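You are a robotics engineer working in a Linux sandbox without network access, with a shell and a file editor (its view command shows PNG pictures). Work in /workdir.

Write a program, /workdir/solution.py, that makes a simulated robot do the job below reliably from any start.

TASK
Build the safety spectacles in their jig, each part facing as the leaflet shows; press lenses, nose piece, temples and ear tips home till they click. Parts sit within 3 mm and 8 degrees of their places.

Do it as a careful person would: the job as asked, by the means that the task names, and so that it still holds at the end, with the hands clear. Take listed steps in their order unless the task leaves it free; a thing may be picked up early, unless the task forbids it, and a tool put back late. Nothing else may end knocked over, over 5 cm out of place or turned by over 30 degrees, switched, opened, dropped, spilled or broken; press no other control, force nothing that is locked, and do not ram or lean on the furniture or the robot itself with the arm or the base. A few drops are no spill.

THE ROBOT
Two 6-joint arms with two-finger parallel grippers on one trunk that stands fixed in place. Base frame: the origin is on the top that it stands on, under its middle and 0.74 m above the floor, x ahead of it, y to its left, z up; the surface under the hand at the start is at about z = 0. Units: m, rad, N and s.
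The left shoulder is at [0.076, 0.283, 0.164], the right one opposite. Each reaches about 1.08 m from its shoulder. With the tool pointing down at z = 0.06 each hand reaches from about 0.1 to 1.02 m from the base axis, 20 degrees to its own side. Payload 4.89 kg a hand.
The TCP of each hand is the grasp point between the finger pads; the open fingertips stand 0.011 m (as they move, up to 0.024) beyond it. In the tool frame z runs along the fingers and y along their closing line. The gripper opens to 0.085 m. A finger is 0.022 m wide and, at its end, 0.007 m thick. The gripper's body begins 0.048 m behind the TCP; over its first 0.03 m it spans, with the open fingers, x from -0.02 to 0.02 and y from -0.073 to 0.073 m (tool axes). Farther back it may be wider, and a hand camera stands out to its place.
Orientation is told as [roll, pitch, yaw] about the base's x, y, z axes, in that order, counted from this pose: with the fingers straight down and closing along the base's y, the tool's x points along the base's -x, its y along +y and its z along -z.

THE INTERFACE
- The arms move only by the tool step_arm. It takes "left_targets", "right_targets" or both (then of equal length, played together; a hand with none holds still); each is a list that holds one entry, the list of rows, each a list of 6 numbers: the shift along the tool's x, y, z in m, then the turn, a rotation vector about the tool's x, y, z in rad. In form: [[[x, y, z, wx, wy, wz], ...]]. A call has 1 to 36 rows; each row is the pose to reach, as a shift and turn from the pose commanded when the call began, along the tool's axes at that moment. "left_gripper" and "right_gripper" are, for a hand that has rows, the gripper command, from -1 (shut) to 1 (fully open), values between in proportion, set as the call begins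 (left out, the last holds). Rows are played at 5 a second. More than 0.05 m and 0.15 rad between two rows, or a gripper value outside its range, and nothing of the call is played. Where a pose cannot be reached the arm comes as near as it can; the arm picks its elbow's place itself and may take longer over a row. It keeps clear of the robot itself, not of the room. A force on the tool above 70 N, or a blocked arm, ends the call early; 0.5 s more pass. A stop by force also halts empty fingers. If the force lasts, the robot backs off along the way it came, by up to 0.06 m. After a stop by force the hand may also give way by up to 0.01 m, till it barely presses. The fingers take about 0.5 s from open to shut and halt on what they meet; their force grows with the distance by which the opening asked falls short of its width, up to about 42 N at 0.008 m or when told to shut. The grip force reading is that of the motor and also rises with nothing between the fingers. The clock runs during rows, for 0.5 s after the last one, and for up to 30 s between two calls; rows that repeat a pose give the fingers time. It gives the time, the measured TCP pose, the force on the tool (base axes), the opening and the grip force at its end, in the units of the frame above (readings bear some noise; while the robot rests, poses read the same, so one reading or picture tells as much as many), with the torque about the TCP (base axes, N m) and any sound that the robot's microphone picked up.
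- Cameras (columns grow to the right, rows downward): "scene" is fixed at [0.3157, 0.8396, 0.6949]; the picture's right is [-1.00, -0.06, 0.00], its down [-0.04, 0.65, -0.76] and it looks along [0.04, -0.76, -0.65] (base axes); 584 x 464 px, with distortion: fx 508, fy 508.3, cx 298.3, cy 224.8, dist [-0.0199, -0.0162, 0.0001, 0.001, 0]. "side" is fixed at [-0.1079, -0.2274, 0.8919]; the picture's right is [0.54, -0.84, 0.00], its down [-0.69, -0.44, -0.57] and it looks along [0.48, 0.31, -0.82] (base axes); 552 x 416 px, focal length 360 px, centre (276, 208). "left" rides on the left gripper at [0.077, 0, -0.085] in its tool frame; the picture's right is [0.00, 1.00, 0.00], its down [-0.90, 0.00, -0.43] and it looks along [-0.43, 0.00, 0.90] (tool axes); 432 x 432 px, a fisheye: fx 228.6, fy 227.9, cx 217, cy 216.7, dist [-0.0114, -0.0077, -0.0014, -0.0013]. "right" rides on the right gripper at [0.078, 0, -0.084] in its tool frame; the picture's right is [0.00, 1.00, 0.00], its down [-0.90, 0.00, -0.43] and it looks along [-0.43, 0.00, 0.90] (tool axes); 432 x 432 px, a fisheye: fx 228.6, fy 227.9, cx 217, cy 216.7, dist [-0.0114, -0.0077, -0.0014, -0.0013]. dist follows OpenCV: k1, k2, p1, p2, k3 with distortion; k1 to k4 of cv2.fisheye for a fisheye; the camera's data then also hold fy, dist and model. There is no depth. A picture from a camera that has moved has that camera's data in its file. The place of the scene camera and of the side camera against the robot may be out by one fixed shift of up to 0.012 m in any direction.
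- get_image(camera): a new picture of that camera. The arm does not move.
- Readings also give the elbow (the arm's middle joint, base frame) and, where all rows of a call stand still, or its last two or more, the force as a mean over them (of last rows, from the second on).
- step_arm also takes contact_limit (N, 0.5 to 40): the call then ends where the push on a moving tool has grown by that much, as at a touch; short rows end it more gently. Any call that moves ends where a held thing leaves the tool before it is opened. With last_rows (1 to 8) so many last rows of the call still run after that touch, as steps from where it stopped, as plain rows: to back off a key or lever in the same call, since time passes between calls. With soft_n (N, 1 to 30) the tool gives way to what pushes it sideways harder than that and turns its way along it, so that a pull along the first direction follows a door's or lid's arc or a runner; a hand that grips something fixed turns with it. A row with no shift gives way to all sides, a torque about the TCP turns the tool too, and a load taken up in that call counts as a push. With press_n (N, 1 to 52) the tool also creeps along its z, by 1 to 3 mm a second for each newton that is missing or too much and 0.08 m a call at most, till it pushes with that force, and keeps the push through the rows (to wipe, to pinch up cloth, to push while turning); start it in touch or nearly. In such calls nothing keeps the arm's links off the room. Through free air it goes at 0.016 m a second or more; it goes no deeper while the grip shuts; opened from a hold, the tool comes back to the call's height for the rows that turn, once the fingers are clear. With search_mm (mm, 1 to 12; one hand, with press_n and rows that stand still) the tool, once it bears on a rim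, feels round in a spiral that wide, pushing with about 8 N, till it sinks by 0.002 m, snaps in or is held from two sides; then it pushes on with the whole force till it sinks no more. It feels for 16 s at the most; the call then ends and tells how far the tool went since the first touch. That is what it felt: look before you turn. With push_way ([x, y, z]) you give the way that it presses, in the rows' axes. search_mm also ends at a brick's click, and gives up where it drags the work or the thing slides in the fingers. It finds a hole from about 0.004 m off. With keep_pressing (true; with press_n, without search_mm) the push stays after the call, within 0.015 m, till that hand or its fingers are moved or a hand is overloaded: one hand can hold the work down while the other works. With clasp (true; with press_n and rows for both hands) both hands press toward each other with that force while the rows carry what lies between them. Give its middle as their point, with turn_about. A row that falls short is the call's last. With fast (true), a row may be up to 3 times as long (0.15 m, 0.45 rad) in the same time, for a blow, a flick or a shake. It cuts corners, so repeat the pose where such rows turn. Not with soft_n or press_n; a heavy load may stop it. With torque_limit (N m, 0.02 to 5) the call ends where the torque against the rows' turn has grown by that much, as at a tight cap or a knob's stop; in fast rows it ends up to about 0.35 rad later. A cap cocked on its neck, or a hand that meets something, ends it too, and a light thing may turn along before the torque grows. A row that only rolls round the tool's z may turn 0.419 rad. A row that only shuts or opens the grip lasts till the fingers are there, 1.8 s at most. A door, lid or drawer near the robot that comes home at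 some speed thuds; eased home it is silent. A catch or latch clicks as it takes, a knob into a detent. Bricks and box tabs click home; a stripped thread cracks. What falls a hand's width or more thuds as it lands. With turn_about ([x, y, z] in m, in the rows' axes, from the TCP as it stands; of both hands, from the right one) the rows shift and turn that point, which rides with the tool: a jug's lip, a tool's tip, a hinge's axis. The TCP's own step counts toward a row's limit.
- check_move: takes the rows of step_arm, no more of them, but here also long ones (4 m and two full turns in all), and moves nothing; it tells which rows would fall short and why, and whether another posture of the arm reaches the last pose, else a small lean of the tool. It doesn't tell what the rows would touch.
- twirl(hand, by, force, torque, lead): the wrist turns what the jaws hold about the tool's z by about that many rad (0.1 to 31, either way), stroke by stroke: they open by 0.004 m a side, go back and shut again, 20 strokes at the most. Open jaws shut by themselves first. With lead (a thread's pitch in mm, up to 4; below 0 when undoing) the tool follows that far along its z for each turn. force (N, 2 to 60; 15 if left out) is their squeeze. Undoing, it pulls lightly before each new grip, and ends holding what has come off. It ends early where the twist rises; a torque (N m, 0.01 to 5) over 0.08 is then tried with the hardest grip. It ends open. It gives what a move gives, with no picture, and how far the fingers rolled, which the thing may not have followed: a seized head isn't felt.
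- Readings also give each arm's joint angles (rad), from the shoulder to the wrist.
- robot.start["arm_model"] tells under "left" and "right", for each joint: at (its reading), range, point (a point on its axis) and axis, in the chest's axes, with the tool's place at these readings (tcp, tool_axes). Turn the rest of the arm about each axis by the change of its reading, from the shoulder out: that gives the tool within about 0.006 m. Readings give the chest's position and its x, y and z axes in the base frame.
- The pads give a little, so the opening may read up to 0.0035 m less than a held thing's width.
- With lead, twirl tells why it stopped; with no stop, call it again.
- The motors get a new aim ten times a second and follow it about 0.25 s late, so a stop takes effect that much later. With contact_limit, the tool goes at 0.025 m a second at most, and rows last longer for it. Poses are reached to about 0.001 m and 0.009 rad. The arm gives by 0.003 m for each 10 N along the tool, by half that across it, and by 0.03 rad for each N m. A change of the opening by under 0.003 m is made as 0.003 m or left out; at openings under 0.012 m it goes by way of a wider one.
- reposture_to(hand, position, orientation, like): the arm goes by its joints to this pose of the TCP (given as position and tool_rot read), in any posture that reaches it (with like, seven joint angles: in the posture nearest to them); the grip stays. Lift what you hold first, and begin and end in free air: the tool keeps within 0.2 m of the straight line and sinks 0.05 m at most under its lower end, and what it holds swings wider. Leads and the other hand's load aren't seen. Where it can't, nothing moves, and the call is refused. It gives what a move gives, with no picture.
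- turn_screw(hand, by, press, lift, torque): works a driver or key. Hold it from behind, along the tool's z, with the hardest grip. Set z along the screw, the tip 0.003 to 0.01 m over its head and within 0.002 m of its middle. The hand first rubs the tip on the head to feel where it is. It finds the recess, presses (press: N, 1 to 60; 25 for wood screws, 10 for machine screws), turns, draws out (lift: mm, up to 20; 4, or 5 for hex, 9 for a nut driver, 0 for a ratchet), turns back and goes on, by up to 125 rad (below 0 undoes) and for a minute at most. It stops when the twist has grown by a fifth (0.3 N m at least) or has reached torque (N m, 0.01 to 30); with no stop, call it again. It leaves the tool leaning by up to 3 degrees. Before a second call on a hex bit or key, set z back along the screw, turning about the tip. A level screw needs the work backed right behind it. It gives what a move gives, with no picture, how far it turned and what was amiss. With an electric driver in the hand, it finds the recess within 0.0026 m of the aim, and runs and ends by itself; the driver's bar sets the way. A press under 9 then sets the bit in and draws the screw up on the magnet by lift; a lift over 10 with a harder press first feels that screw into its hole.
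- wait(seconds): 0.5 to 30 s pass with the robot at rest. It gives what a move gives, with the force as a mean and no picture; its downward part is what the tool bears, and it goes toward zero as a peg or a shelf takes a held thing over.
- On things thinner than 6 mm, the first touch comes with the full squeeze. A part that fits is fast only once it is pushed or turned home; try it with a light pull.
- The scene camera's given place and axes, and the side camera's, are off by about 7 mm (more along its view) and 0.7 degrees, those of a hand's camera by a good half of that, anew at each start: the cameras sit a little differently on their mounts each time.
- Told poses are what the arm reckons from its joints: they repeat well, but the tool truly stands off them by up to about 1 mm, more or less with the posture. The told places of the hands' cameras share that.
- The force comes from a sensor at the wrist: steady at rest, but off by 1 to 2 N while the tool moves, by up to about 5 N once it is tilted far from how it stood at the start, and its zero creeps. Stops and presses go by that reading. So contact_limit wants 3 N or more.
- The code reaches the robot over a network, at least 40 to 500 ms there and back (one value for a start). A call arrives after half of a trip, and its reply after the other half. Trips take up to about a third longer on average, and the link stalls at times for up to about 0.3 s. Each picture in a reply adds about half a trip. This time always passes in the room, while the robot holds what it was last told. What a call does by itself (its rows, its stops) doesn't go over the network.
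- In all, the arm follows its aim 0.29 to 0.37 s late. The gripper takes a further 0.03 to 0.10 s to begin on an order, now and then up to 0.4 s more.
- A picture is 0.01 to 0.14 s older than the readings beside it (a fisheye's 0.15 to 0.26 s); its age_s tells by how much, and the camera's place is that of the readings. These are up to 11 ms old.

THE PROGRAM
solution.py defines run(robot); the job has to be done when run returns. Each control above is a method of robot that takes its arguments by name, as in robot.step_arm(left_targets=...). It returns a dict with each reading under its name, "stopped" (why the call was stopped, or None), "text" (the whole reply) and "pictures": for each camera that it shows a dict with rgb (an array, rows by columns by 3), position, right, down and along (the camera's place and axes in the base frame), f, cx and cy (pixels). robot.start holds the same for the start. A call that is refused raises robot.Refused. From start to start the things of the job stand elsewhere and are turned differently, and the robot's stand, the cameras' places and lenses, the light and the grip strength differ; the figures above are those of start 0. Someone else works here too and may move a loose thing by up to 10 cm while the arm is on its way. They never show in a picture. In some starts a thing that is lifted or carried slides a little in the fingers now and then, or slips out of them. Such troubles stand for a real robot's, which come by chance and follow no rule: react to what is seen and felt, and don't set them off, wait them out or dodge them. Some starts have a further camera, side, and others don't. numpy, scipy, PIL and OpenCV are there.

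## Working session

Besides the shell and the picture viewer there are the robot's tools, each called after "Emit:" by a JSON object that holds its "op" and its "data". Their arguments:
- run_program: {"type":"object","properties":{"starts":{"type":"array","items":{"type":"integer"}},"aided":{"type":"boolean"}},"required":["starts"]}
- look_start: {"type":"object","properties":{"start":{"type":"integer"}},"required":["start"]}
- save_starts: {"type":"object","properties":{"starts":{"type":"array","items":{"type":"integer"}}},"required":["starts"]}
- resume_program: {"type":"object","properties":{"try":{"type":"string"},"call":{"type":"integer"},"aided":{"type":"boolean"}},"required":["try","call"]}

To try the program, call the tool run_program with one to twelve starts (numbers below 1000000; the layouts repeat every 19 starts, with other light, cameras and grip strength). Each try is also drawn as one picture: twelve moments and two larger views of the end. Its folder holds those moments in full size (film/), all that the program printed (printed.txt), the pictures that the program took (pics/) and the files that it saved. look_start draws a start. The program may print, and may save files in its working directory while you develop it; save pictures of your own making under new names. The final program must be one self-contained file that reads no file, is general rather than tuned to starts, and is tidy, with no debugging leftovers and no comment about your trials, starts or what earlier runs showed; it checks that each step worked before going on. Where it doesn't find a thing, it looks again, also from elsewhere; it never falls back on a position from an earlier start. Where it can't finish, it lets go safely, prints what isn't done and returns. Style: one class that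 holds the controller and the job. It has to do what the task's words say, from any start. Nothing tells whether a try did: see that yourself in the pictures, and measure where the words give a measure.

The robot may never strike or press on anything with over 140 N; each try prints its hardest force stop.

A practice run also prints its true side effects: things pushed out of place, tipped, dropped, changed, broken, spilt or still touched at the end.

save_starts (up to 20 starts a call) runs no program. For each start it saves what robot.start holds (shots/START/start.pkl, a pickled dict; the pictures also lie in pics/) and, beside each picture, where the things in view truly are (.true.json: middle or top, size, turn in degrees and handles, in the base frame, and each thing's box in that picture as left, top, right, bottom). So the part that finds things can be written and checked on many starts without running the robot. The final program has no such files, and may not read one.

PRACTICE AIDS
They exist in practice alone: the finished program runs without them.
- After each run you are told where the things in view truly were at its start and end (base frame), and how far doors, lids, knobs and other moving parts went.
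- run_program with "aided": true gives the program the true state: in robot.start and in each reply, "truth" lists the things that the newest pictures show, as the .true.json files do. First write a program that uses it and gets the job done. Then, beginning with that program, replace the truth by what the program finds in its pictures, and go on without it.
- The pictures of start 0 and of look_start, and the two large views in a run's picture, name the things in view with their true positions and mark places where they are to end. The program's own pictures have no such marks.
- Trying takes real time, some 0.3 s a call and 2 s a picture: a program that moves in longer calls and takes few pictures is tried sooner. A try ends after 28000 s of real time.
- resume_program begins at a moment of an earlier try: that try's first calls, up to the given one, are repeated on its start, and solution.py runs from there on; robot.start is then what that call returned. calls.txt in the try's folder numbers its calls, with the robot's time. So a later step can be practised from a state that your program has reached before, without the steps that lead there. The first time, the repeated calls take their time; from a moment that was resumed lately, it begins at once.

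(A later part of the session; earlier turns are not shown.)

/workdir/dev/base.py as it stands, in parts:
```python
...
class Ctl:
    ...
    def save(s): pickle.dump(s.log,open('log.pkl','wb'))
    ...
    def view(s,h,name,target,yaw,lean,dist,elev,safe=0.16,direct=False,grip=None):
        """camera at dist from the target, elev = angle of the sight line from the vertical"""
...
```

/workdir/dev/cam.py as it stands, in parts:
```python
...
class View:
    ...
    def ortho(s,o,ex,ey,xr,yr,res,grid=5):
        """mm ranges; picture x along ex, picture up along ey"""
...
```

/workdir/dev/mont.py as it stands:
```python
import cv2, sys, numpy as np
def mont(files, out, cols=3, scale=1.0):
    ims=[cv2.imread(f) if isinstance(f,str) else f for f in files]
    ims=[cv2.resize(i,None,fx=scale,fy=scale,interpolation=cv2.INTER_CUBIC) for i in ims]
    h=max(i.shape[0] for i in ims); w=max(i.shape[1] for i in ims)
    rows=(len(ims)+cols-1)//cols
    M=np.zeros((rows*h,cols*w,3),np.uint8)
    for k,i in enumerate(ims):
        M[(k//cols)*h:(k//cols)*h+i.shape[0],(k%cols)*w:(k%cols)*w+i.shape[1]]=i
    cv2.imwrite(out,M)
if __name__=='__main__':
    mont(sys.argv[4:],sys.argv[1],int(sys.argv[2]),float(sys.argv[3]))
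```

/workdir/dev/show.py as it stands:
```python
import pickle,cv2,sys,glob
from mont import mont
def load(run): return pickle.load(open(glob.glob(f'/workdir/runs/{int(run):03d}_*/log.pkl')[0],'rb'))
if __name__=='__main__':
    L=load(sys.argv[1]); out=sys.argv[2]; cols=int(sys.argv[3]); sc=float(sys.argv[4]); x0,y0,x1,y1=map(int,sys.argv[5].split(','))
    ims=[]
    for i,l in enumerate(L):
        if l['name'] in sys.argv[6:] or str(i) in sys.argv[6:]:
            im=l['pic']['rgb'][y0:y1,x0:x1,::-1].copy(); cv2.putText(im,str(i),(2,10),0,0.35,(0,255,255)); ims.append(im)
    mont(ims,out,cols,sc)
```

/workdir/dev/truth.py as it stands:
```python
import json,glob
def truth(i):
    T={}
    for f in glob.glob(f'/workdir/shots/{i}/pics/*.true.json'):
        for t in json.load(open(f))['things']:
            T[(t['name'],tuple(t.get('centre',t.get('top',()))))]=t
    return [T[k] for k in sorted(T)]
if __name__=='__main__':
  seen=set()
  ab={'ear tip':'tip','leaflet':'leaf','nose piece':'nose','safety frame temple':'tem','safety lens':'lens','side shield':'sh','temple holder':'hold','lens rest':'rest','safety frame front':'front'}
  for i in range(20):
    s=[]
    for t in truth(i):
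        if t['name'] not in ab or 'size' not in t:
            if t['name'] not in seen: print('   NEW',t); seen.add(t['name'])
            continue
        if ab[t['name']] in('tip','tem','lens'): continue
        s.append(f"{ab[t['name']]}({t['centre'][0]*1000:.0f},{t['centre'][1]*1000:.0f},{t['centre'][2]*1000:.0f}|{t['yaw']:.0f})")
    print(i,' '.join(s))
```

View /workdir/v/a.png

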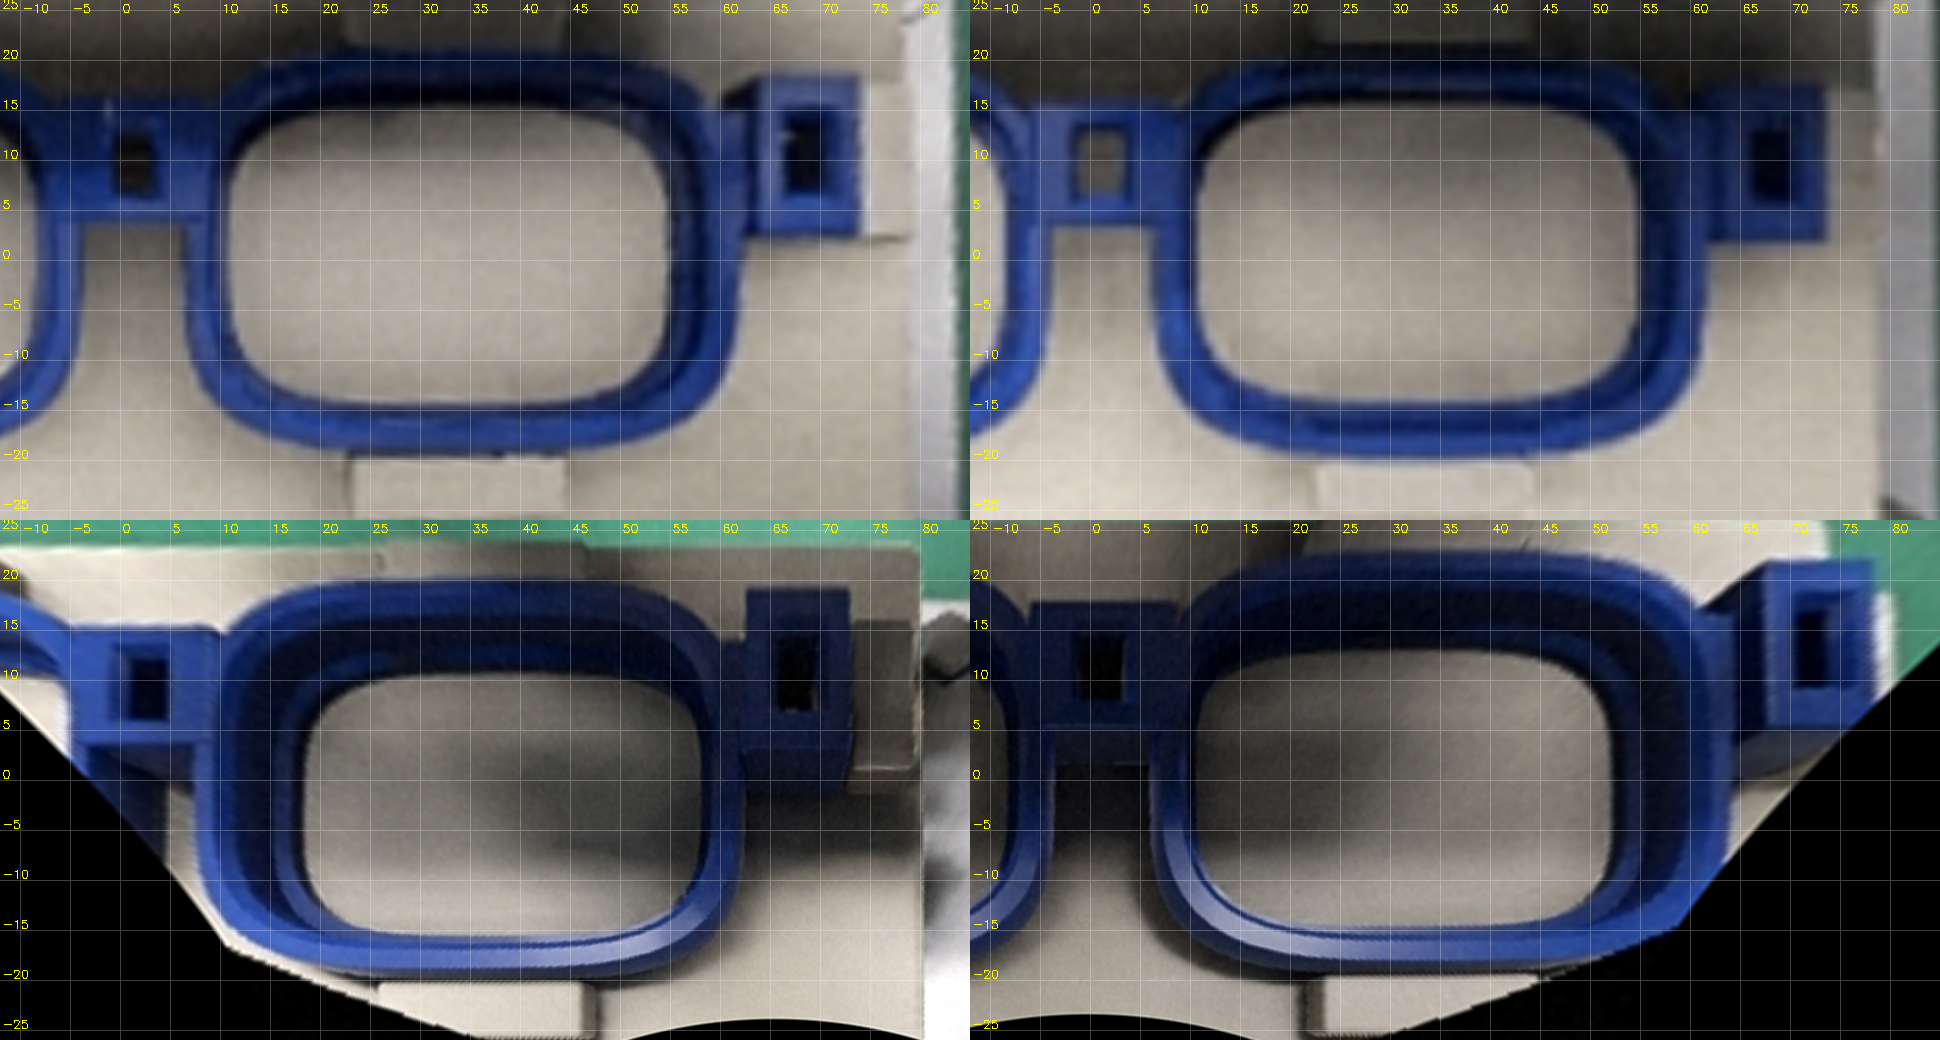

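```bash
cd /workdir; mkdir -p src
cat > src/10_geometry.py <<'E'


# ---------------------------------------------------------------- poses

def pose(place=(0.0, 0.0, 0.0), axes=None):
    """A 4 x 4 pose from a place and a rotation matrix."""
    T = np.eye(4)
    T[:3, 3] = place
    if axes is not None:
        T[:3, :3] = axes
    return T


def shift(x=0.0, y=0.0, z=0.0):
    return pose((x, y, z))


def turn(axis, degrees):
    return pose(axes=Rotation.from_euler(axis, degrees, degrees=True).as_matrix())


def twist(step):
    """The pose of a shift and a rotation vector, given as six numbers."""
    return pose(step[:3], cv2.Rodrigues(np.array(step[3:], float))[0])


def untwist(T):
    return np.concatenate([T[:3, 3], Rotation.from_matrix(T[:3, :3]).as_rotvec()])


def nudge(T, step):
    """T shifted, and turned about its own origin, along the outer axes."""
    return pose(T[:3, 3] + step[:3], twist(step)[:3, :3] @ T[:3, :3])


def between(A, B):
    """The six numbers that nudge A onto B."""
    return untwist(pose(B[:3, 3] - A[:3, 3], B[:3, :3] @ A[:3, :3].T))


def inverse(T):
    return pose(-T[:3, :3].T @ T[:3, 3], T[:3, :3].T)


def apply(T, points):
    return np.asarray(points) @ T[:3, :3].T + T[:3, 3]


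def gap(A, B):
    """Distance in m and angle in degrees between two poses."""
    step = between(A, B)
    return norm(step[:3]), np.degrees(norm(step[3:]))


def tilt(T):
    """Degrees between a pose's z axis and the vertical."""
    return np.degrees(np.arccos(np.clip(T[2, 2], -1, 1)))


def heading(T):
    return np.degrees(np.arctan2(T[1, 0], T[0, 0]))
E
cat > src/00_head.py <<'E'
"""Builds the safety spectacles in their jig."""
import itertools
from types import SimpleNamespace

import cv2
import numpy as np
from numpy.linalg import norm
from scipy import ndimage
from scipy.spatial import ConvexHull
from scipy.spatial.transform import Rotation

MM = 0.001
E
cat > src/30_vision.py <<'E'


# ---------------------------------------------------------------- pictures

def pixels(view, points):
    """Where points, given in a hand camera's own axes, show in its fisheye picture."""
    radius = np.hypot(points[..., 0], points[..., 1]) + 1e-12
    angle = np.arctan2(radius, points[..., 2])
    a2, k = np.minimum(angle * angle, 1.7), view.dist
    bent = angle * (1 + a2 * (k[0] + a2 * (k[1] + a2 * (k[2] + a2 * k[3]))))
    return points[..., :2] * (bent / radius)[..., None] * view.focal + view.centre


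def sample(image, uv):
    """The image's values at the pixels uv; zero outside it."""
    flat = uv.reshape(-1, 2).astype(np.float32)
    grid = np.concatenate([flat, np.zeros((256 - len(flat) % 256, 2), np.float32)])
    values = cv2.remap(image, grid.reshape(-1, 256, 2), None, cv2.INTER_LINEAR)
    return values.reshape(len(grid), -1)[:len(flat)].reshape(uv.shape[:-1] + image.shape[2:])


def outline(view, shape, T, spacing=2.0):
    """Points on the outline of a shape whose pose in the camera's axes is T.

    Gives for each point the two corners it lies between, its share of the way, and the outward
    direction in the picture.
    """
    corners = apply(T, np.concatenate(shape))
    sight = corners.mean(0) / norm(corners.mean(0))
    right = np.cross([0.0, 1.0, 0.0], sight)
    right /= norm(right)
    depth = np.maximum(corners @ sight, 0.35 * norm(corners, axis=1))
    fine = 2.0
    flat = corners @ np.array([right, np.cross(sight, right)]).T / depth[:, None]
    flat = ((flat - flat.min(0)) * view.focal[0] * fine + 8).astype(np.float32)
    filled = np.zeros(flat.max(0).astype(int)[::-1] + 9, np.uint8)
    first, second, count = [], [], 0
    for piece in shape:
        hull = cv2.convexHull(flat[count:count + len(piece)], returnPoints=False)[:, 0] + count
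        cv2.fillConvexPoly(filled, (flat[hull] * 16).astype(np.int32), 1, shift=4)
        first.append(hull)
        second.append(np.roll(hull, -1))
        count += len(piece)
    first, second = np.concatenate(first), np.concatenate(second)
    sides = flat[second] - flat[first]
    lengths = norm(sides, axis=1) + 1e-9
    ends = np.cumsum(lengths)
    at = np.arange(0.5 * spacing * fine, ends[-1] - 1e-3, spacing * fine)
    side = np.searchsorted(ends, at)
    share = (1 - (ends[side] - at) / lengths[side])[:, None]
    first, second = first[side], second[side]
    outward = sides[side][:, ::-1] * [1, -1] / lengths[side, None]
    beyond = np.rint(flat[first] + share * sides[side] + 1.5 * fine * outward).astype(int)
    free = filled[beyond[:, 1], beyond[:, 0]] == 0
    first, second, share = first[free], second[free], share[free]
    way = corners[second] - corners[first]
    points = corners[first] + share * way
    tangent = pixels(view, points + 1e-3 * way) - pixels(view, points)
    return first, second, share, tangent[:, ::-1] * [1, -1] / (norm(tangent, axis=1)[:, None] + 1e-15)


def find_edges(view, likeness, uv, outward, reach):
    """How far along outward from uv a coloured area ends, in pixels, and how clearly (0 to 1)."""
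    steps = np.arange(-reach - 3, reach + 3.01, 0.5)
    line = uv[:, None] + steps[None, :, None] * outward[:, None]
    total = np.cumsum(sample(likeness, line), axis=1)
    middle = np.arange(6, len(steps) - 6)
    drop = (total[:, middle - 1] - total[:, middle - 6] - total[:, middle + 5] + total[:, middle]) / 5
    best = np.argmax(drop * (1 - 0.4 * (steps[middle] / reach) ** 2), axis=1)
    offset, clear = steps[middle][best], drop[np.arange(len(uv)), best]
    near = np.arange(-2.25, 2.3, 0.5)
    for _ in range(2):
        line = uv[:, None] + (offset[:, None] + near)[..., None] * outward[:, None]
        colour = sample(view.rgb, line)
        inner, outer = colour[:, :2].mean(1), colour[:, -2:].mean(1)
        contrast = ((inner - outer) ** 2).sum(1)
        cover = ((colour - outer[:, None]) * (inner - outer)[:, None]).sum(2) / (contrast[:, None] + 1e-6)
        offset = offset + np.clip(0.5 * cover[:, 1:-1].sum(1) - 2.0, -1, 1) * contrast / (contrast + 60)
    seen = sample(view.open, line).min(1) > 0.99
    return offset, np.clip(2.5 * clear - 0.4, 0, 1) * contrast / (contrast + 100) * seen, seen
E
cat > dev/lib.py <<'E'
import glob as _g
for _f in sorted(_g.glob('/workdir/src/*.py')): exec(compile(open(_f).read(),_f,'exec'))
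from show import load
from mont import mont
from cam import View
def mkview(pic):
    R=np.array([pic['right'],pic['down'],pic['along']],float).T; u,_,vt=np.linalg.svd(R)
    op=np.zeros(pic['rgb'].shape[:2],np.float32); cv2.circle(op,(int(pic['cx']),int(pic['cy'])),int(pic['f']*1.02),1,-1)
    return SimpleNamespace(rgb=pic['rgb'].astype(np.float32),told=pose(pic['position'],u@vt),focal=np.array([pic['f'],pic['fy']]),centre=np.array([pic['cx'],pic['cy']]),dist=np.array(pic['dist']),open=op)
def draw(view,shape,T,sc=4,pad=15,col=(0,255,255)):
    i,j,s,n=outline(view,shape,T); C=np.concatenate(shape); uv=pixels(view,apply(T,C[i]+s*(C[j]-C[i])))
    lo=np.clip(uv.min(0)-pad,0,9999).astype(int); hi=(uv.max(0)+pad).astype(int)
    im=cv2.resize(np.clip(view.rgb[lo[1]:hi[1],lo[0]:hi[0],::-1],0,255).astype(np.uint8),None,fx=sc,fy=sc,interpolation=cv2.INTER_CUBIC)
    for p in uv: cv2.circle(im,tuple(np.rint((p-lo+0.5)*sc-0.5).astype(int)),1,col,-1)
    return im
def shapefit(views,likes,build,x0,sig,reaches=(8,5,3,2,2,2)):
    """build(x)-> shape, list of camera-from-object poses"""
    x0=np.array(x0,float); x=x0.copy(); sig=np.array(sig,float)
    for reach in reaches:
        shape,Ts=build(x); C=np.concatenate(shape); obs=[]
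        for v,l,T in zip(views,likes,Ts):
            i,j,s,n=outline(v,shape,T); uv=pixels(v,apply(T,C[i]+s*(C[j]-C[i]))); o,w,_=find_edges(v,l,uv,n,reach)
            obs.append((i,j,s,n,uv+o[:,None]*n,w))
        def res(x):
            shape,Ts=build(x); C=np.concatenate(shape)
            return np.concatenate([((pixels(v,apply(T,C[i]+s*(C[j]-C[i])))-t)*n).sum(1) for v,T,(i,j,s,n,t,w) in zip(views,Ts,obs)])
        W=np.concatenate([o[5] for o in obs]); r=res(x)
        J=np.array([(res(x+e)-r)/0.01 for e in np.diag(sig*0.01)]).T; dz=np.zeros(len(x))
        for _ in range(5):
            w=W/(1+((r+J@dz)/(0.25*reach))**2)
            H=J.T@(J*w[:,None])+np.eye(len(x)); dz=-np.linalg.solve(H,J.T@(w*r)+(x-x0)/sig)
        x=x+dz*sig
    r=res(x); print('median px',np.median(np.abs(r[W>0.3])),'n',(W>0.3).sum(),'of',len(W))
    return x,np.sqrt(np.diag(np.linalg.inv(H)))*sig
E
cat > dev/m2.py <<'E'
from lib import *
L=load(3); ids=[0,1,2,3,4,5,6,8,10,12]
V=[mkview(L[i]['pic']) for i in ids]
def blue(rgb):
    a=rgb+6; return np.clip((np.log(a[...,2]/np.maximum(a[...,0],a[...,1]))-0.1)/0.3,0,1).astype(np.float32)
def box(x0,x1,y0,y1,z0,z1): return np.array(list(itertools.product((x0,x1),(y0,y1),(z0,z1))))*MM
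def oval(a,b,z,e,n=32):
    t=np.arange(n)*2*np.pi/n; c,s=np.cos(t),np.sin(t); r=(abs(c)**e+abs(s)**e)**(-1/e)
    return np.c_[a*r*c,b*r*s,np.full(n,z)]*MM
P=dict(cx=33,ao=27.3,bo=20,eo=3.5,ai=22.5,bi=15,ei=3.5,z0=0,z1=7,zl=1.2,aw=24.5,bw=17,zw=5,sx0=61.5,sx1=71.5,sy0=1,sy1=17,sz=8,by0=3,by1=15,bz=6,ly0=4,ly1=14)
def frame(p):
    out=[]
    for sg in(-1,1):
        o=np.array([sg*p.cx*MM,0,0])
        wall=np.stack([oval(p.ao,p.bo,p.z0,p.eo),oval(p.ao,p.bo,p.z1,p.eo),oval(p.aw,p.bw,p.zw,p.ei),oval(p.aw,p.bw,p.z0,p.ei)],1)+o
        led=np.stack([oval(p.ai,p.bi,p.z0,p.ei),oval(p.ai,p.bi,p.zl,p.ei),oval(p.aw+1,p.bw+1,p.zl,p.ei)],1)+o
        for k in range(32): out+= [np.r_[wall[k],wall[k-1]],np.r_[led[k],led[k-1]]]
        out+=[box(sg*p.sx0,sg*p.sx1,p.sy0,p.sy1,p.z0,p.sz),box(sg*58,sg*63,p.ly0,p.ly1,0,5)]
    return out+[box(-8.5,8.5,p.by0,p.by1,p.z0,p.bz)]
def build(x):
    p=SimpleNamespace(**dict(zip(P,x[12:]))); T=nudge(shift(.3,.15,.026)@turn('z',-90),x[6:12])
    return frame(p),[inverse(v.told@twist(x[:6]))@T for v in V]
x0=np.r_[np.load('d_s0_right.npy'),np.zeros(6),list(P.values())]
sig=np.r_[[.005]*3,[.01]*3,[.003]*3,[.003]*3,[0.001 if k=='z0' else 1 for k in P]]
x,s=shapefit(V,[blue(v.rgb) for v in V],build,x0,sig)
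print(np.round(x[:12]*1000,2),np.round(s[:12]*1000,2)); print({k:(round(float(a),2),round(float(b),2)) for k,a,b in zip(P,x[12:],s[12:])})
np.save('d_s0_right.npy',x[:6])
sh,Ts=build(x); mont([draw(V[k],sh,Ts[k],sc) for k,sc in((0,3),(4,3),(7,3),(9,3))],'../v/a.png',2)
v=View(L[13]['pic'],x[:6]); u=View(L[14]['pic'],x[:6])
mont([v.ortho([0.184,-0.105+o,0],[1,0,0],[0,0,1],(-25,25),(-5,40),0.08) for o in(0.0045,0.001)]+[u.ortho([0.184,-0.105,0.025],[1,0,0],[0,1,0],(-25,25),(-15,15),0.08)],'../v/b.png',3)
E
cd dev; python3 m2.py
```

```text
median px 0.2503538337350546 n 9910 of 11018
[ 1.63  5.9   4.35 -3.81  2.31  5.53  0.63 -1.15  0.65  1.59  9.76 -0.69] [0.03 0.11 0.03 0.66 0.23 0.21 0.01 0.02 0.08 0.31 1.45 0.24]
{'cx': (32.96, 0.01), 'ao': (27.79, 0.02), 'bo': (20.53, 0.02), 'eo': (3.45, 0.02), 'ai': (22.89, 0.02), 'bi': (15.51, 0.02), 'ei': (3.91, 0.02), 'z0': (0.0, 0.0), 'z1': (5.62, 0.04), 'zl': (0.79, 0.09), 'aw': (22.9, 0.02), 'bw': (15.52, 0.02), 'zw': (0.91, 0.09), 'sx0': (61.41, 0.06), 'sx1': (71.66, 0.03), 'sy0': (1.02, 0.04), 'sy1': (16.88, 0.05), 'sz': (7.6, 0.05), 'by0': (2.74, 0.08), 'by1': (15.19, 0.08), 'bz': (5.83, 0.1), 'ly0': (0.97, 0.13), 'ly1': (14.26, 0.08)}
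```

View /workdir/v/a.png

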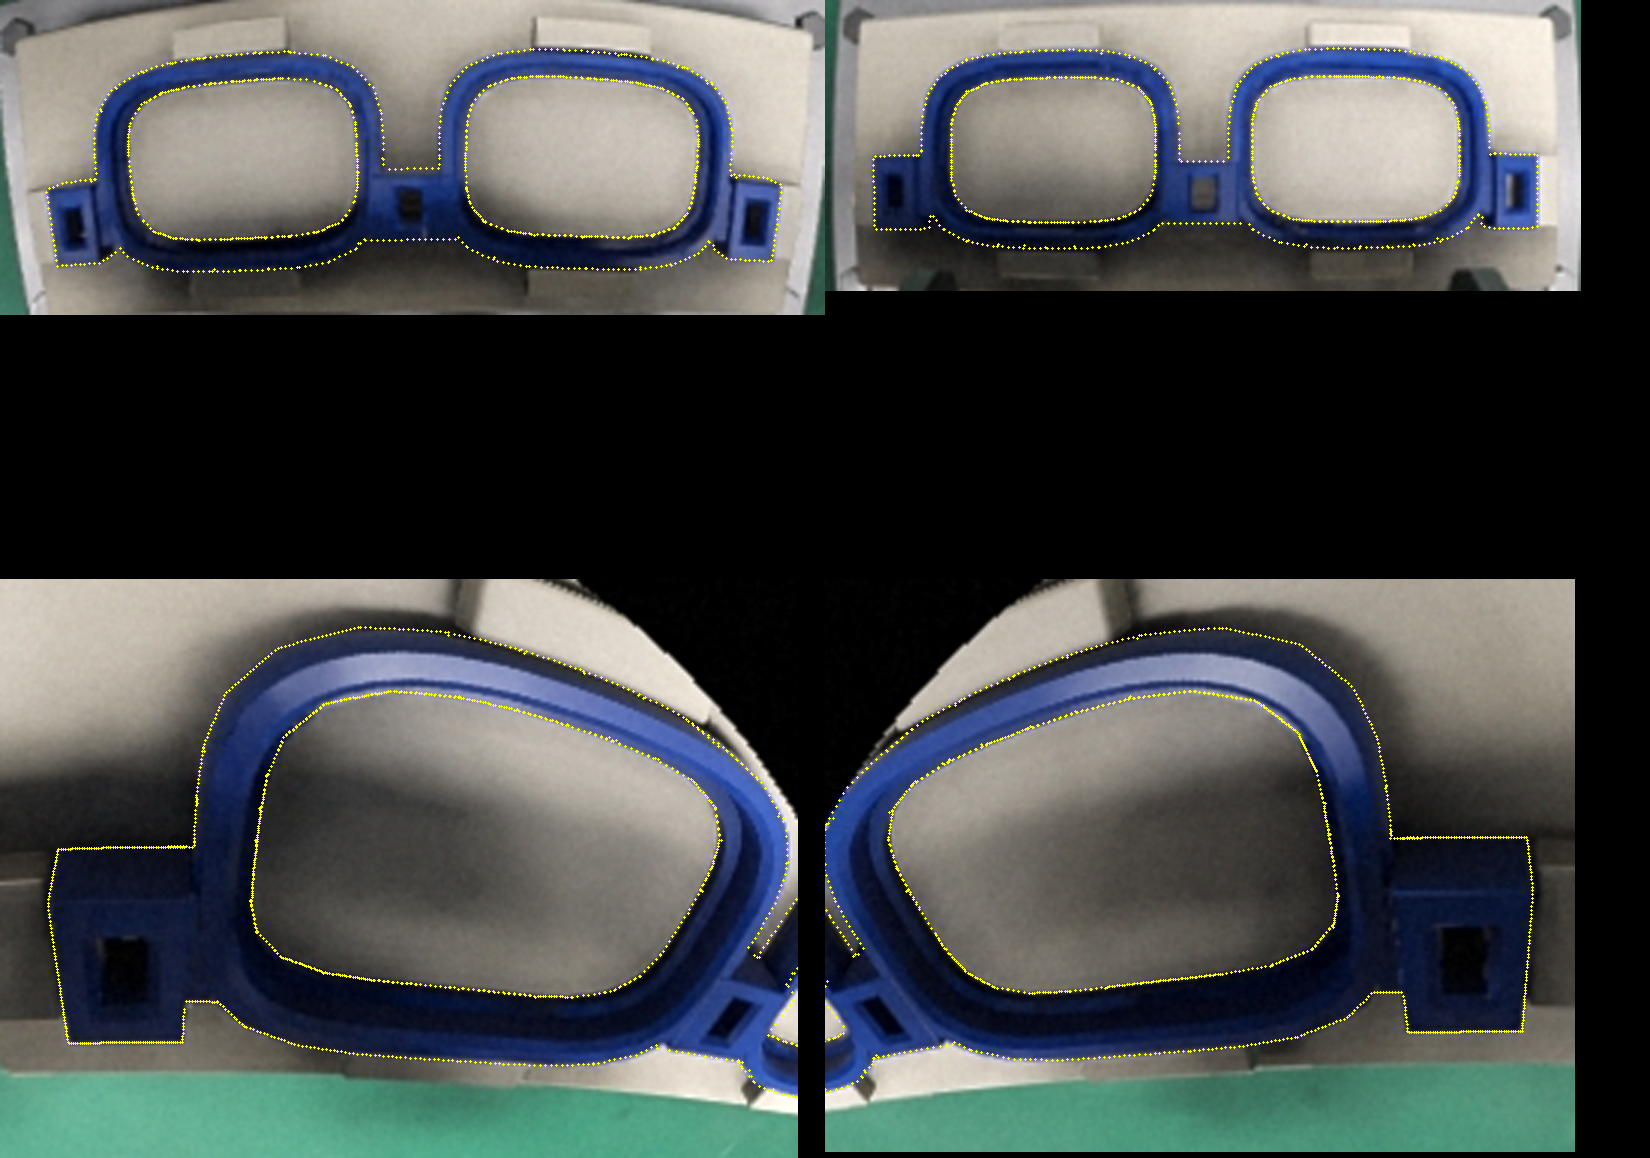

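View /workdir/v/b.png

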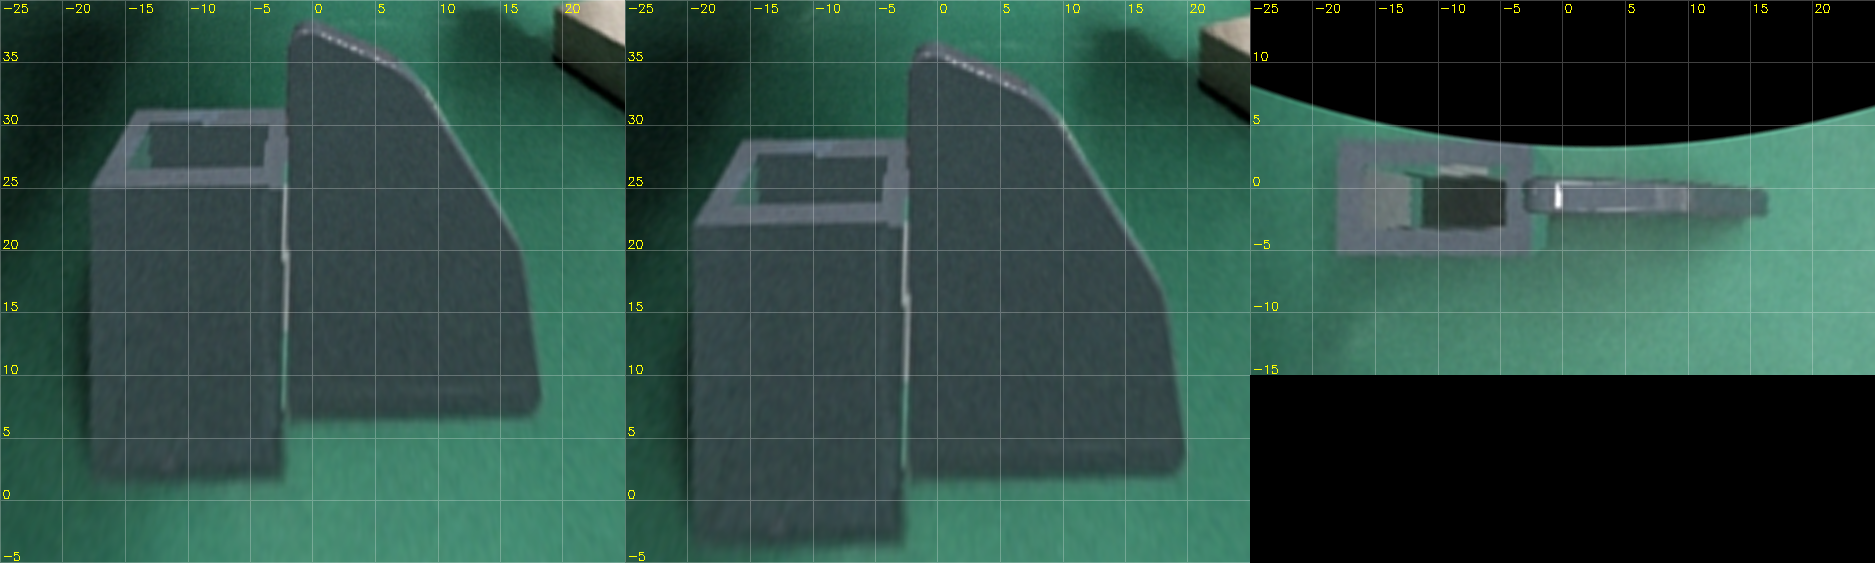

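```bash
cd /workdir; cat > src/20_arm.py <<'E'


# ---------------------------------------------------------------- arm and hand

HANDS = ("left", "right")
OTHER = {"left": "right", "right": "left"}
DOWN = pose(axes=np.diag([-1.0, 1.0, -1.0]))
WIDEST = 0.085
CAMERA = np.array([0.0775, 0.0, -0.0845])


def hand_pose(place, yaw=0.0, lean=0.0):
    """A tool pose with the fingers down; a positive lean lowers the camera's side."""
    return pose(place) @ turn("z", yaw) @ turn("y", -lean) @ DOWN


def finger_reach(opening):
    """How far the fingertips stand beyond the TCP: they swing on an arc as they shut."""
    return np.sqrt(0.05715 ** 2 - (opening / 2 - 0.0053) ** 2) - 0.0328


def arm_build(model, chest):
    """The lengths and joint ranges of an arm, from the robot's description of it."""
    point, axis = np.array(model["point"]), np.array(model["axis"])
    side = np.sign(axis[0][2])
    across = side * axis[1]
    tool_z = np.array(model["tool_axes"])[2]
    wrist = point[6] + tool_z * ((point[5] - point[6]) @ tool_z)
    return SimpleNamespace(
        base=point[0] + chest, side=side, ranges=np.array(model["range"])[[0, 1, 3, 4, 5, 6]],
        upper=norm(np.cross(point[3] - point[1], across)), fore=norm(np.cross(point[4] - point[3], across)),
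        shoulder=(point[1] - point[0]) @ across, offset=(point[5] - point[0]) @ across,
        wrist=norm(wrist - point[5]), hand=norm(model["tcp"] - wrist))


def wrist_axes(arm, place, tool_z):
    """The wrist's place, the arm's bearing, its sideways axis and the middle wrist axis."""
    wrist = place - arm.hand * tool_z
    x, y = (wrist - arm.base)[:2]
    bearing = np.arctan2(y, x) - arm.side * np.arcsin(min(1.0, arm.offset / np.hypot(x, y)))
    across = np.array([-np.sin(bearing), np.cos(bearing), 0.0])
    middle = np.cross(tool_z, across)
    return wrist, bearing, across, middle / (norm(middle) + 1e-9)


def posture(arm, T):
    """The elbow-up posture at a tool pose: joints, their room to the limits, links as capsules."""
    tool_z = T[:3, 2]
    wrist, bearing, across, middle = wrist_axes(arm, T[:3, 3], tool_z)
    ahead, inward = np.array([across[1], -across[0], 0.0]), arm.side * across
    knuckle = wrist - arm.wrist * middle
    out, up = (knuckle - arm.base) @ ahead, (knuckle - arm.base)[2]
    bend = np.arccos(np.clip((out ** 2 + up ** 2 - arm.upper ** 2 - arm.fore ** 2)
                             / (2 * arm.upper * arm.fore), -1, 1))
    lift = np.arctan2(out, up) - np.arctan2(arm.fore * np.sin(bend), arm.upper + arm.fore * np.cos(bend))
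    joints = np.array([
        arm.side * bearing, lift, bend, lift + bend + np.arctan2(middle[2], middle @ ahead),
        np.arccos(np.clip(tool_z @ inward, -1, 1)), np.arctan2(T[:3, 1] @ middle, -T[:3, 0] @ middle)])
    room = min((joints - arm.ranges[:, 0]).min(), (arm.ranges[:, 1] - joints).min(),
               bend - 0.35, np.sin(joints[4]) - 0.3, 4 * ((wrist - arm.base) @ ahead - 0.08))
    elbow = arm.base + arm.upper * (np.sin(lift) * ahead + [0.0, 0.0, np.cos(lift)])
    forearm_end = knuckle - arm.offset * inward
    links = [(arm.base * [1, 1, 0], arm.base, 0.07),
             (arm.base, arm.base + (arm.shoulder + 0.02) * inward, 0.064),
             (arm.base + arm.shoulder * inward, elbow + arm.shoulder * inward, 0.052),
             (elbow, elbow + (arm.shoulder + 0.02) * inward, 0.064),
             (elbow, forearm_end, 0.044),
             (forearm_end - 0.025 * inward, knuckle, 0.044),
             (knuckle - 0.025 * middle, wrist, 0.044),
             (wrist - 0.025 * tool_z, T[:3, 3] - 0.105 * tool_z, 0.044)]
    return SimpleNamespace(joints=joints, room=room, links=links)


def straight(A, B, stride=0.045):
    """Poses from A to B, a row apart, the last being B."""
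    step = between(A, B)
    count = max(1, int(np.ceil(max(norm(step[:3]) / stride, norm(step[3:]) / 0.14))))
    return [nudge(A, step * k / count) for k in range(1, count + 1)]


def swing(arm, A, B):
    """Like straight, but the hand turns the way round that its last joint allows."""
    rolls = [posture(arm, T).joints[5] for T in (A, B)]
    count = max(len(straight(A, B)), int(abs(rolls[1] - rolls[0]) / 0.14))
    while True:
        way = [A]
        for share in np.arange(1, count + 1) / count:
            blend = A + share * (B - A)
            tool_z = blend[:3, 2] / norm(blend[:3, 2])
            middle = wrist_axes(arm, blend[:3, 3], tool_z)[3]
            unrolled = pose(blend[:3, 3], np.array([-middle, np.cross(middle, tool_z), tool_z]).T)
            way.append(unrolled @ turn("z", np.degrees(rolls[0] + share * (rolls[1] - rolls[0]))))
        rows = [T for before, after in zip(way, way[1:]) for T in straight(before, after)]
        if len(rows) == count or count > 60:
            return rows
        count += 1 + count // 8
E
cat > dev/base2.py <<'E'

import pickle, time
class Ctl:
    def __init__(s, robot):
        s.r=robot; s.last=robot.start; s.aim={h:s.meas(h) for h in HANDS}; s.log=[]
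        am=robot.start.get('arm_model') or ARM
        s.arm={h:arm_build(am[h],np.array(robot.start['chest position'])) for h in HANDS}
    def meas(s,h):
        return pose(s.last[h+'_position'],Rotation.from_euler('xyz',s.last[h+'_tool_rot']).as_matrix())@DOWN
    def play(s,h,poses,grip=None,**kw):
        while poses:
            part,poses=poses[:20],poses[20:]
            a={h+'_targets':[[untwist(inverse(s.aim[h])@T).tolist() for T in part]]}
            if grip is not None: a[h+'_gripper']=float(np.clip(grip/0.085*2-1,-1,1))
            s.last=s.r.step_arm(**a,**kw); s.aim[h]=part[-1]
            d,an=gap(s.meas(h),s.aim[h])
            if s.last['stopped'] or 'press_n' in kw or d>0.02 or an>3:
                s.aim[h]=s.meas(h); print('  resync',s.last['stopped'],round(d,4),round(an,1)); break
        return s.last
    def line(s,h,T,stride=0.045,hold=0,**kw): return s.play(h,straight(s.aim[h],T,stride)+[T]*hold,**kw)
    def travel(s,h,T,safe=0.2,**kw):
        A=s.aim[h]; A2=A.copy(); A2[2,3]=max(A[2,3],safe); B=T.copy(); B[2,3]=max(T[2,3],safe)
        print('  room',round(posture(s.arm[h],T).room,2),end=' ')
        return s.play(h,straight(A,A2)+swing(s.arm[h],A2,B)+straight(B,T,0.03)+[T]*2,**kw)
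    def grip(s,h,w): return s.play(h,[s.aim[h]]*2,grip=w)
    def say(s,h,tag=''):
        L=s.last; ex=[l for l in L['text'].split('\n') if not l.startswith(('left_','right_','chest','time','left joints','right joints'))]
        print(tag,'p',np.round(np.array(L[h+'_position'])*1000,1),'e',np.round(between(s.aim[h],s.meas(h))*1000,1),'F',L[h+'_contact_force'],'w',L[h+'_width'],L[h+'_grasp_force'],ex or '')
    def snap(s,h,name=None):
        r=s.r.get_image(camera=h); pic=r['pictures'][h]
        s.log.append(dict(name=name,cam=h,pic=pic,truth=r.get('truth'),tool={k:s.meas(k) for k in HANDS},read={k:v for k,v in s.last.items() if k not in('pictures','truth','arm_model')}))
        pickle.dump(s.log,open('log.pkl','wb'))
        return pic
    def view(s,h,name,target,yaw,lean,dist,elev,safe=0.18):
        T=hand_pose(target,yaw,lean); d=apply(turn('z',yaw)@turn('y',-elev),[0,0,-1.0])
        T[:3,3]-=d*dist+T[:3,:3]@CAMERA
        s.travel(h,T,safe); s.say(h,name); s.snap(h,name)
E
python3 -c "
import pickle; print('ARM=',pickle.load(open('shots/0/start.pkl','rb'))['arm_model'])" >> dev/base2.py
cat > dev/e3.py <<'E'
def run(robot):
    c=Ctl(robot); h='right'
    parkL=hand_pose([0.5,0.45,0.38]); c.travel('left',parkL)
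    eye=hand_pose([0.36,-0.03,0.30],115,-90); campos=apply(eye,CAMERA); ahead=eye[:3,2]
    def show(name,G,opening,drop,dist):
        c.travel(h,shift(z=0.03)@G,0.33,grip=opening); c.line(h,G,0.01); c.say(h,name); c.snap(h,name+'_pre')
        c.grip(h,0); c.say(h,'gripped'); c.line(h,shift(z=0.04)@G,0.005); c.say(h,'lifted')
        at=campos+ahead*dist+[0,0,drop-0.02]
        c.travel(h,hand_pose(at+ahead*0.14+[0,0,0.03],25),0.3); c.snap(h,name+'_own')
        c.travel('left',eye,0.33); c.say('left','eye')
        c.travel(h,hand_pose(at,25)); c.say(h,'show'); c.snap('left',name)
        c.travel(h,hand_pose(at,115)); c.say(h,'show'); c.snap('left',name)
        T=hand_pose(at-[0,0,drop],115,45)@shift(z=-drop)
        c.travel(h,T); c.say(h,'show'); c.snap('left',name)
        c.travel(h,hand_pose(at+ahead*0.1+[0,0,-0.04],115)); c.snap('left',name+'_far')
        c.travel(h,hand_pose(at+ahead*0.14+[0,0,-0.06],25)); c.snap('left',name+'_far')
        c.travel('left',parkL,0.33)
        c.travel(h,shift(z=0.04)@G,0.3); c.line(h,G,0.005,contact_limit=6); c.say(h,'back'); c.grip(h,opening); c.line(h,shift(z=0.05)@G)
    show('lens',hand_pose([0.319,0.317,0.025+finger_reach(.034)],-109+180),0.05,0.024,0.08)
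    show('nose',hand_pose([0.214,0.096,0.006+finger_reach(.012)],0),0.035,0.022,0.07)
    show('tip',hand_pose([0.335+0.0056,-0.171-0.002,0.026+finger_reach(.009)],-21),0.03,0.024,0.07)
    show('shield',hand_pose([0.173,-0.105,0.012+finger_reach(.009)],0),0.03,0.024,0.07)
    show('temple',hand_pose([0.315,-0.035,0.10+finger_reach(.004)],-21),0.03,0.09,0.07)
E
cat src/00* src/10* src/20* dev/base2.py dev/e3.py > solution.py
python3 - <<'E'
exec(open('/workdir/solution.py').read())
s=pickle.load(open('/workdir/shots/0/start.pkl','rb'))
c=Ctl(SimpleNamespace(start=s))
for h in HANDS: print(c.arm[h].__dict__ if h=='x' else '', posture(c.arm[h],c.aim[h]).joints.round(3), s[h+'_joint angles'])
L=pickle.load(open('/workdir/runs/003_start0/log.pkl','rb'))
for l in L[2:4]+L[13:15]:
    c.last=l['read']; print(posture(c.arm['right'],c.meas('right')).joints.round(3), c.last['right_joint angles'])
eye=hand_pose([0.36,-0.03,0.30],115,-90)
print([round(posture(c.arm['left'],T).room,2) for T in swing(c.arm['left'],hand_pose([0.5,0.45,0.38]),eye)], posture(c.arm['left'],eye).joints)
E
```

```text
 [-0.116  0.149  1.402  1.552  1.571  0.116] [-0.115, 0.15, 0.0, 1.401, 1.552, 1.571, -0.115]
 [0.28  0.116 1.435 1.55  1.571 0.28 ] [0.281, 0.117, 0.0, 1.435, 1.552, 1.571, 0.281]
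[ 1.035  0.526  1.632  2.161  1.572 -1.059] [1.035, 0.525, 0.0, 1.632, 2.161, 1.573, -1.059]
[ 0.972  0.749  1.213  1.526  1.605 -0.068] [0.972, 0.749, 0.0, 1.213, 1.527, 1.604, -0.068]
[0.937 0.137 2.342 1.976 1.924 2.602] [0.937, 0.136, 0.0, 2.342, 1.976, 1.925, 2.602]
[ 0.795 -0.102  2.514  2.092  1.872  2.415] [0.794, -0.103, 0.0, 2.513, 2.091, 1.873, 2.414]
[np.float64(0.7), np.float64(0.7), np.float64(0.69), np.float64(0.69), np.float64(0.68), np.float64(0.67), np.float64(0.65), np.float64(0.64), np.float64(0.61), np.float64(0.59), np.float64(0.56), np.float64(0.52), np.float64(0.48), np.float64(0.44), np.float64(0.39), np.float64(0.35), np.float64(0.3), np.float64(0.26), np.float64(0.22), np.float64(0.19), np.float64(0.18), np.float64(0.18), np.float64(0.19), np.float64(0.22), np.float64(0.26), np.float64(0.28), np.float64(0.16), np.float64(0.03), np.float64(-0.09)] [ 0.40545209  0.32286118  2.45976378  4.35342128  0.8417844  -3.14159265]
```

```bash
cd /workdir; sed -i 's/eye=hand_pose(\[0.36,-0.03,0.30\],115,-90);/eye=hand_pose([0.36,-0.03,0.30],115,-90)@turn("z",12);/' dev/e3.py; cat src/00* src/10* src/20* dev/base2.py dev/e3.py > solution.py
```

```text
(no output)
```

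Emit:
{"op": "run_program", "data": {"starts": [0], "aided": true}}

```text
start 0: the program ran to its end; ended at 303 s after 131 calls; force stops 0; side effects: none; picture: runs/004_start0/film.png
truly, at the start (base frame, m): side shield middle [0.184, -0.105, 0.017], turned 89.0 degrees; side shield middle [0.18, 0.041, 0.017], turned -112.0 degrees; nose piece middle [0.222, 0.096, 0.006], turned 90.0 degrees; safety lens middle [0.348, 0.402, 0.025], turned -109.0 degrees; safety frame temple middle [0.315, -0.035, 0.066], turned -111.0 degrees; ear tip middle [0.267, -0.145, 0.034], turned -111.0 degrees; safety lens middle [0.319, 0.317, 0.025], turned -109.0 degrees; safety frame temple middle [0.383, -0.061, 0.066], turned -111.0 degrees; ear tip middle [0.335, -0.171, 0.034], turned -111.0 degrees; leaflet middle [0.555, 0.065, 0.133], turned -92.0 degrees; sealed screw box middle [0.67, 0.674, 0.105], turned -86.0 degrees; temple holder middle [0.325, -0.103, 0.015], turned -111.0 degrees; sealed poly bag box middle [0.68, -0.37, 0.035], turned -93.0 degrees
truly, at the end (base frame, m): side shield middle [0.184, -0.105, 0.017], turned 90.0 degrees; side shield middle [0.18, 0.041, 0.017], turned -112.0 degrees; nose piece middle [0.223, 0.096, 0.006], turned 90.0 degrees; safety lens middle [0.348, 0.402, 0.025], turned -109.0 degrees; safety frame temple middle [0.315, -0.036, 0.066], turned -111.0 degrees; ear tip middle [0.267, -0.145, 0.034], turned -111.0 degrees; safety lens middle [0.319, 0.318, 0.025], turned -109.0 degrees; safety frame temple middle [0.383, -0.061, 0.066], turned -111.0 degrees; ear tip middle [0.335, -0.171, 0.034], turned -111.0 degrees; temple holder middle [0.325, -0.103, 0.015], turned -111.0 degrees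; safety frame front middle [0.3, 0.15, 0.03], turned -90.0 degrees; leaflet middle [0.555, 0.065, 0.133], turned -92.0 degrees; sealed screw box middle [0.67, 0.674, 0.105], turned -86.0 degrees; lens rest middle [0.305, 0.369, 0.011], turned -109.0 degrees; sealed screw box middle [0.67, 0.68, 0.035], turned -93.0 degrees
truly, parts that move: safety frame bench lamp switch turns from 0 (shut) to 20 (open) degrees: 20 at the start, 20 to 20 on the way, 20 at the end
1.9 -0.7 -0.5] F [0.0, 0.0, 0.1] w 0.0091 41.9 
lifted p [ 340.6 -172.7   90.5] e [ 0.   0.3  0.2  1.9 -0.7 -0.5] F [-0.4, 1.0, -0.8] w 0.0091 41.9 
  room 0.7   room 0.12 eye p [360.3 -30.  300.3] e [ 0.3  0.   0.3  1.1  0.1 -1. ] F [1.1, -0.4, -1.4] w 0.0851 0.0 
  room 0.7 show p [339.3 -23.9 379.7] e [ 0.  -0.2 -0.1 -1.  -2.7  5.7] F [-0.1, -0.3, 0.1] w 0.0091 41.9 
  room 0.7 show p [339.3 -23.9 380.4] e [ 0.  -0.2  0.6  2.7  1.3  1.9] F [0.9, 0.2, -1.2] w 0.0091 41.6 
  room 0.42 show p [346.4 -39.3 372.9] e [-0.  -0.3  0.1 -0.4 -0.2 -1.1] F [2.3, 1.4, -0.5] w 0.0091 42.2 
  room 0.7   room 0.7   room 0.7   room 0.47 back p [ 340.9 -172.8   50.6] e [0.3 0.2 0.3 0.  0.  1.5] F [0.2, 0.9, -0.2] w 0.0091 42.4 
  room 0.34 shield p [ 173.3 -105.2   36.3] e [ 0.3 -0.2 -0.  -2.   0.   0. ] F [-0.2, 0.1, 0.1] w 0.0296 0.1 
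gripped p [ 173.3 -105.1   36. ] e [ 0.3 -0.1 -0.3 -2.  -2.  -0. ] F [-0.3, -0.2, 0.5] w 0.0091 41.9 
lifted p [ 173.4 -105.    76.4] e [ 0.4  0.   0.1 -2.  -2.  -0. ] F [0.0, -0.6, -1.7] w 0.0091 41.7 
  room 0.7   room 0.12 eye p [359.9 -29.5 300.3] e [-0.1  0.5  0.3 -1.6  3.3  1.9] F [1.6, -1.8, -1.2] w 0.0851 0.0 
  room 0.7 show p [338.8 -24.  380.5] e [-0.5 -0.3  0.7  1.8  0.8  1.7] F [-0.1, -0.2, -0.3] w 0.0091 41.9 
  room 0.7 show p [339.7 -23.9 380.1] e [ 0.4 -0.2  0.3 -1.3  2.7 -5.1] F [-0.3, 0.3, -0.2] w 0.0091 42.1 
  room 0.42 show p [347.  -38.8 372.9] e [ 0.6  0.2  0.1 -2.8  2.6  1.4] F [1.5, 0.8, -0.5] w 0.0091 42.2 
  room 0.7   room 0.7   room 0.7   room 0.36 back p [ 172.8 -104.9   36.7] e [-0.2  0.1  0.4 -3.   2.   3. ] F [-0.4, 0.1, -0.1] w 0.0091 41.5 
  room 0.7 temple p [315.2 -35.3 124.5] e [ 0.2 -0.3  0.2 -2.9 -2.1  0.5] F [-0.7, 0.9, -0.2] w 0.0304 0.0 
gripped p [315.2 -35.4 124.6] e [ 0.2 -0.4  0.3 -1.1 -2.8  0.5] F [-0.7, 0.6, -0.4] w 0.0035 37.8 
lifted p [314.8 -35.2 164.2] e [-0.2 -0.2 -0.1 -1.1 -2.8  0.5] F [-0.4, 0.2, -0.8] w 0.0035 37.5 
  room 0.7   room 0.12 eye p [360.  -30.8 300.4] e [ 0.  -0.8  0.4 -2.4  0.7  1.7] F [1.4, -1.4, -1.7] w 0.0851 0.0 
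  room 0.7 show p [339.6 -23.9 445.8] e [ 0.3 -0.2 -0.  -1.9 -3.1  5.7] F [0.1, 0.3, -1.3] w 0.0035 37.3 
  room 0.7 show p [339.6 -23.9 445.9] e [ 0.3 -0.2  0.1  2.7 -1.  -0.1] F [0.8, 0.6, -1.0] w 0.0035 37.1 
  room 0.44 show p [366.2 -81.5 419.7] e [ 0.  -0.2  0.3 -1.9  0.7 -0.7] F [1.4, 1.2, -0.3] w 0.0035 37.1 
  room 0.7   room 0.7   room 0.7   room 0.7 back p [315.2 -35.1 124.4] e [ 0.2 -0.1  0.1 -3.   3.3  1.5] F [-0.2, 0.6, 1.1] w 0.0035 37.4
```

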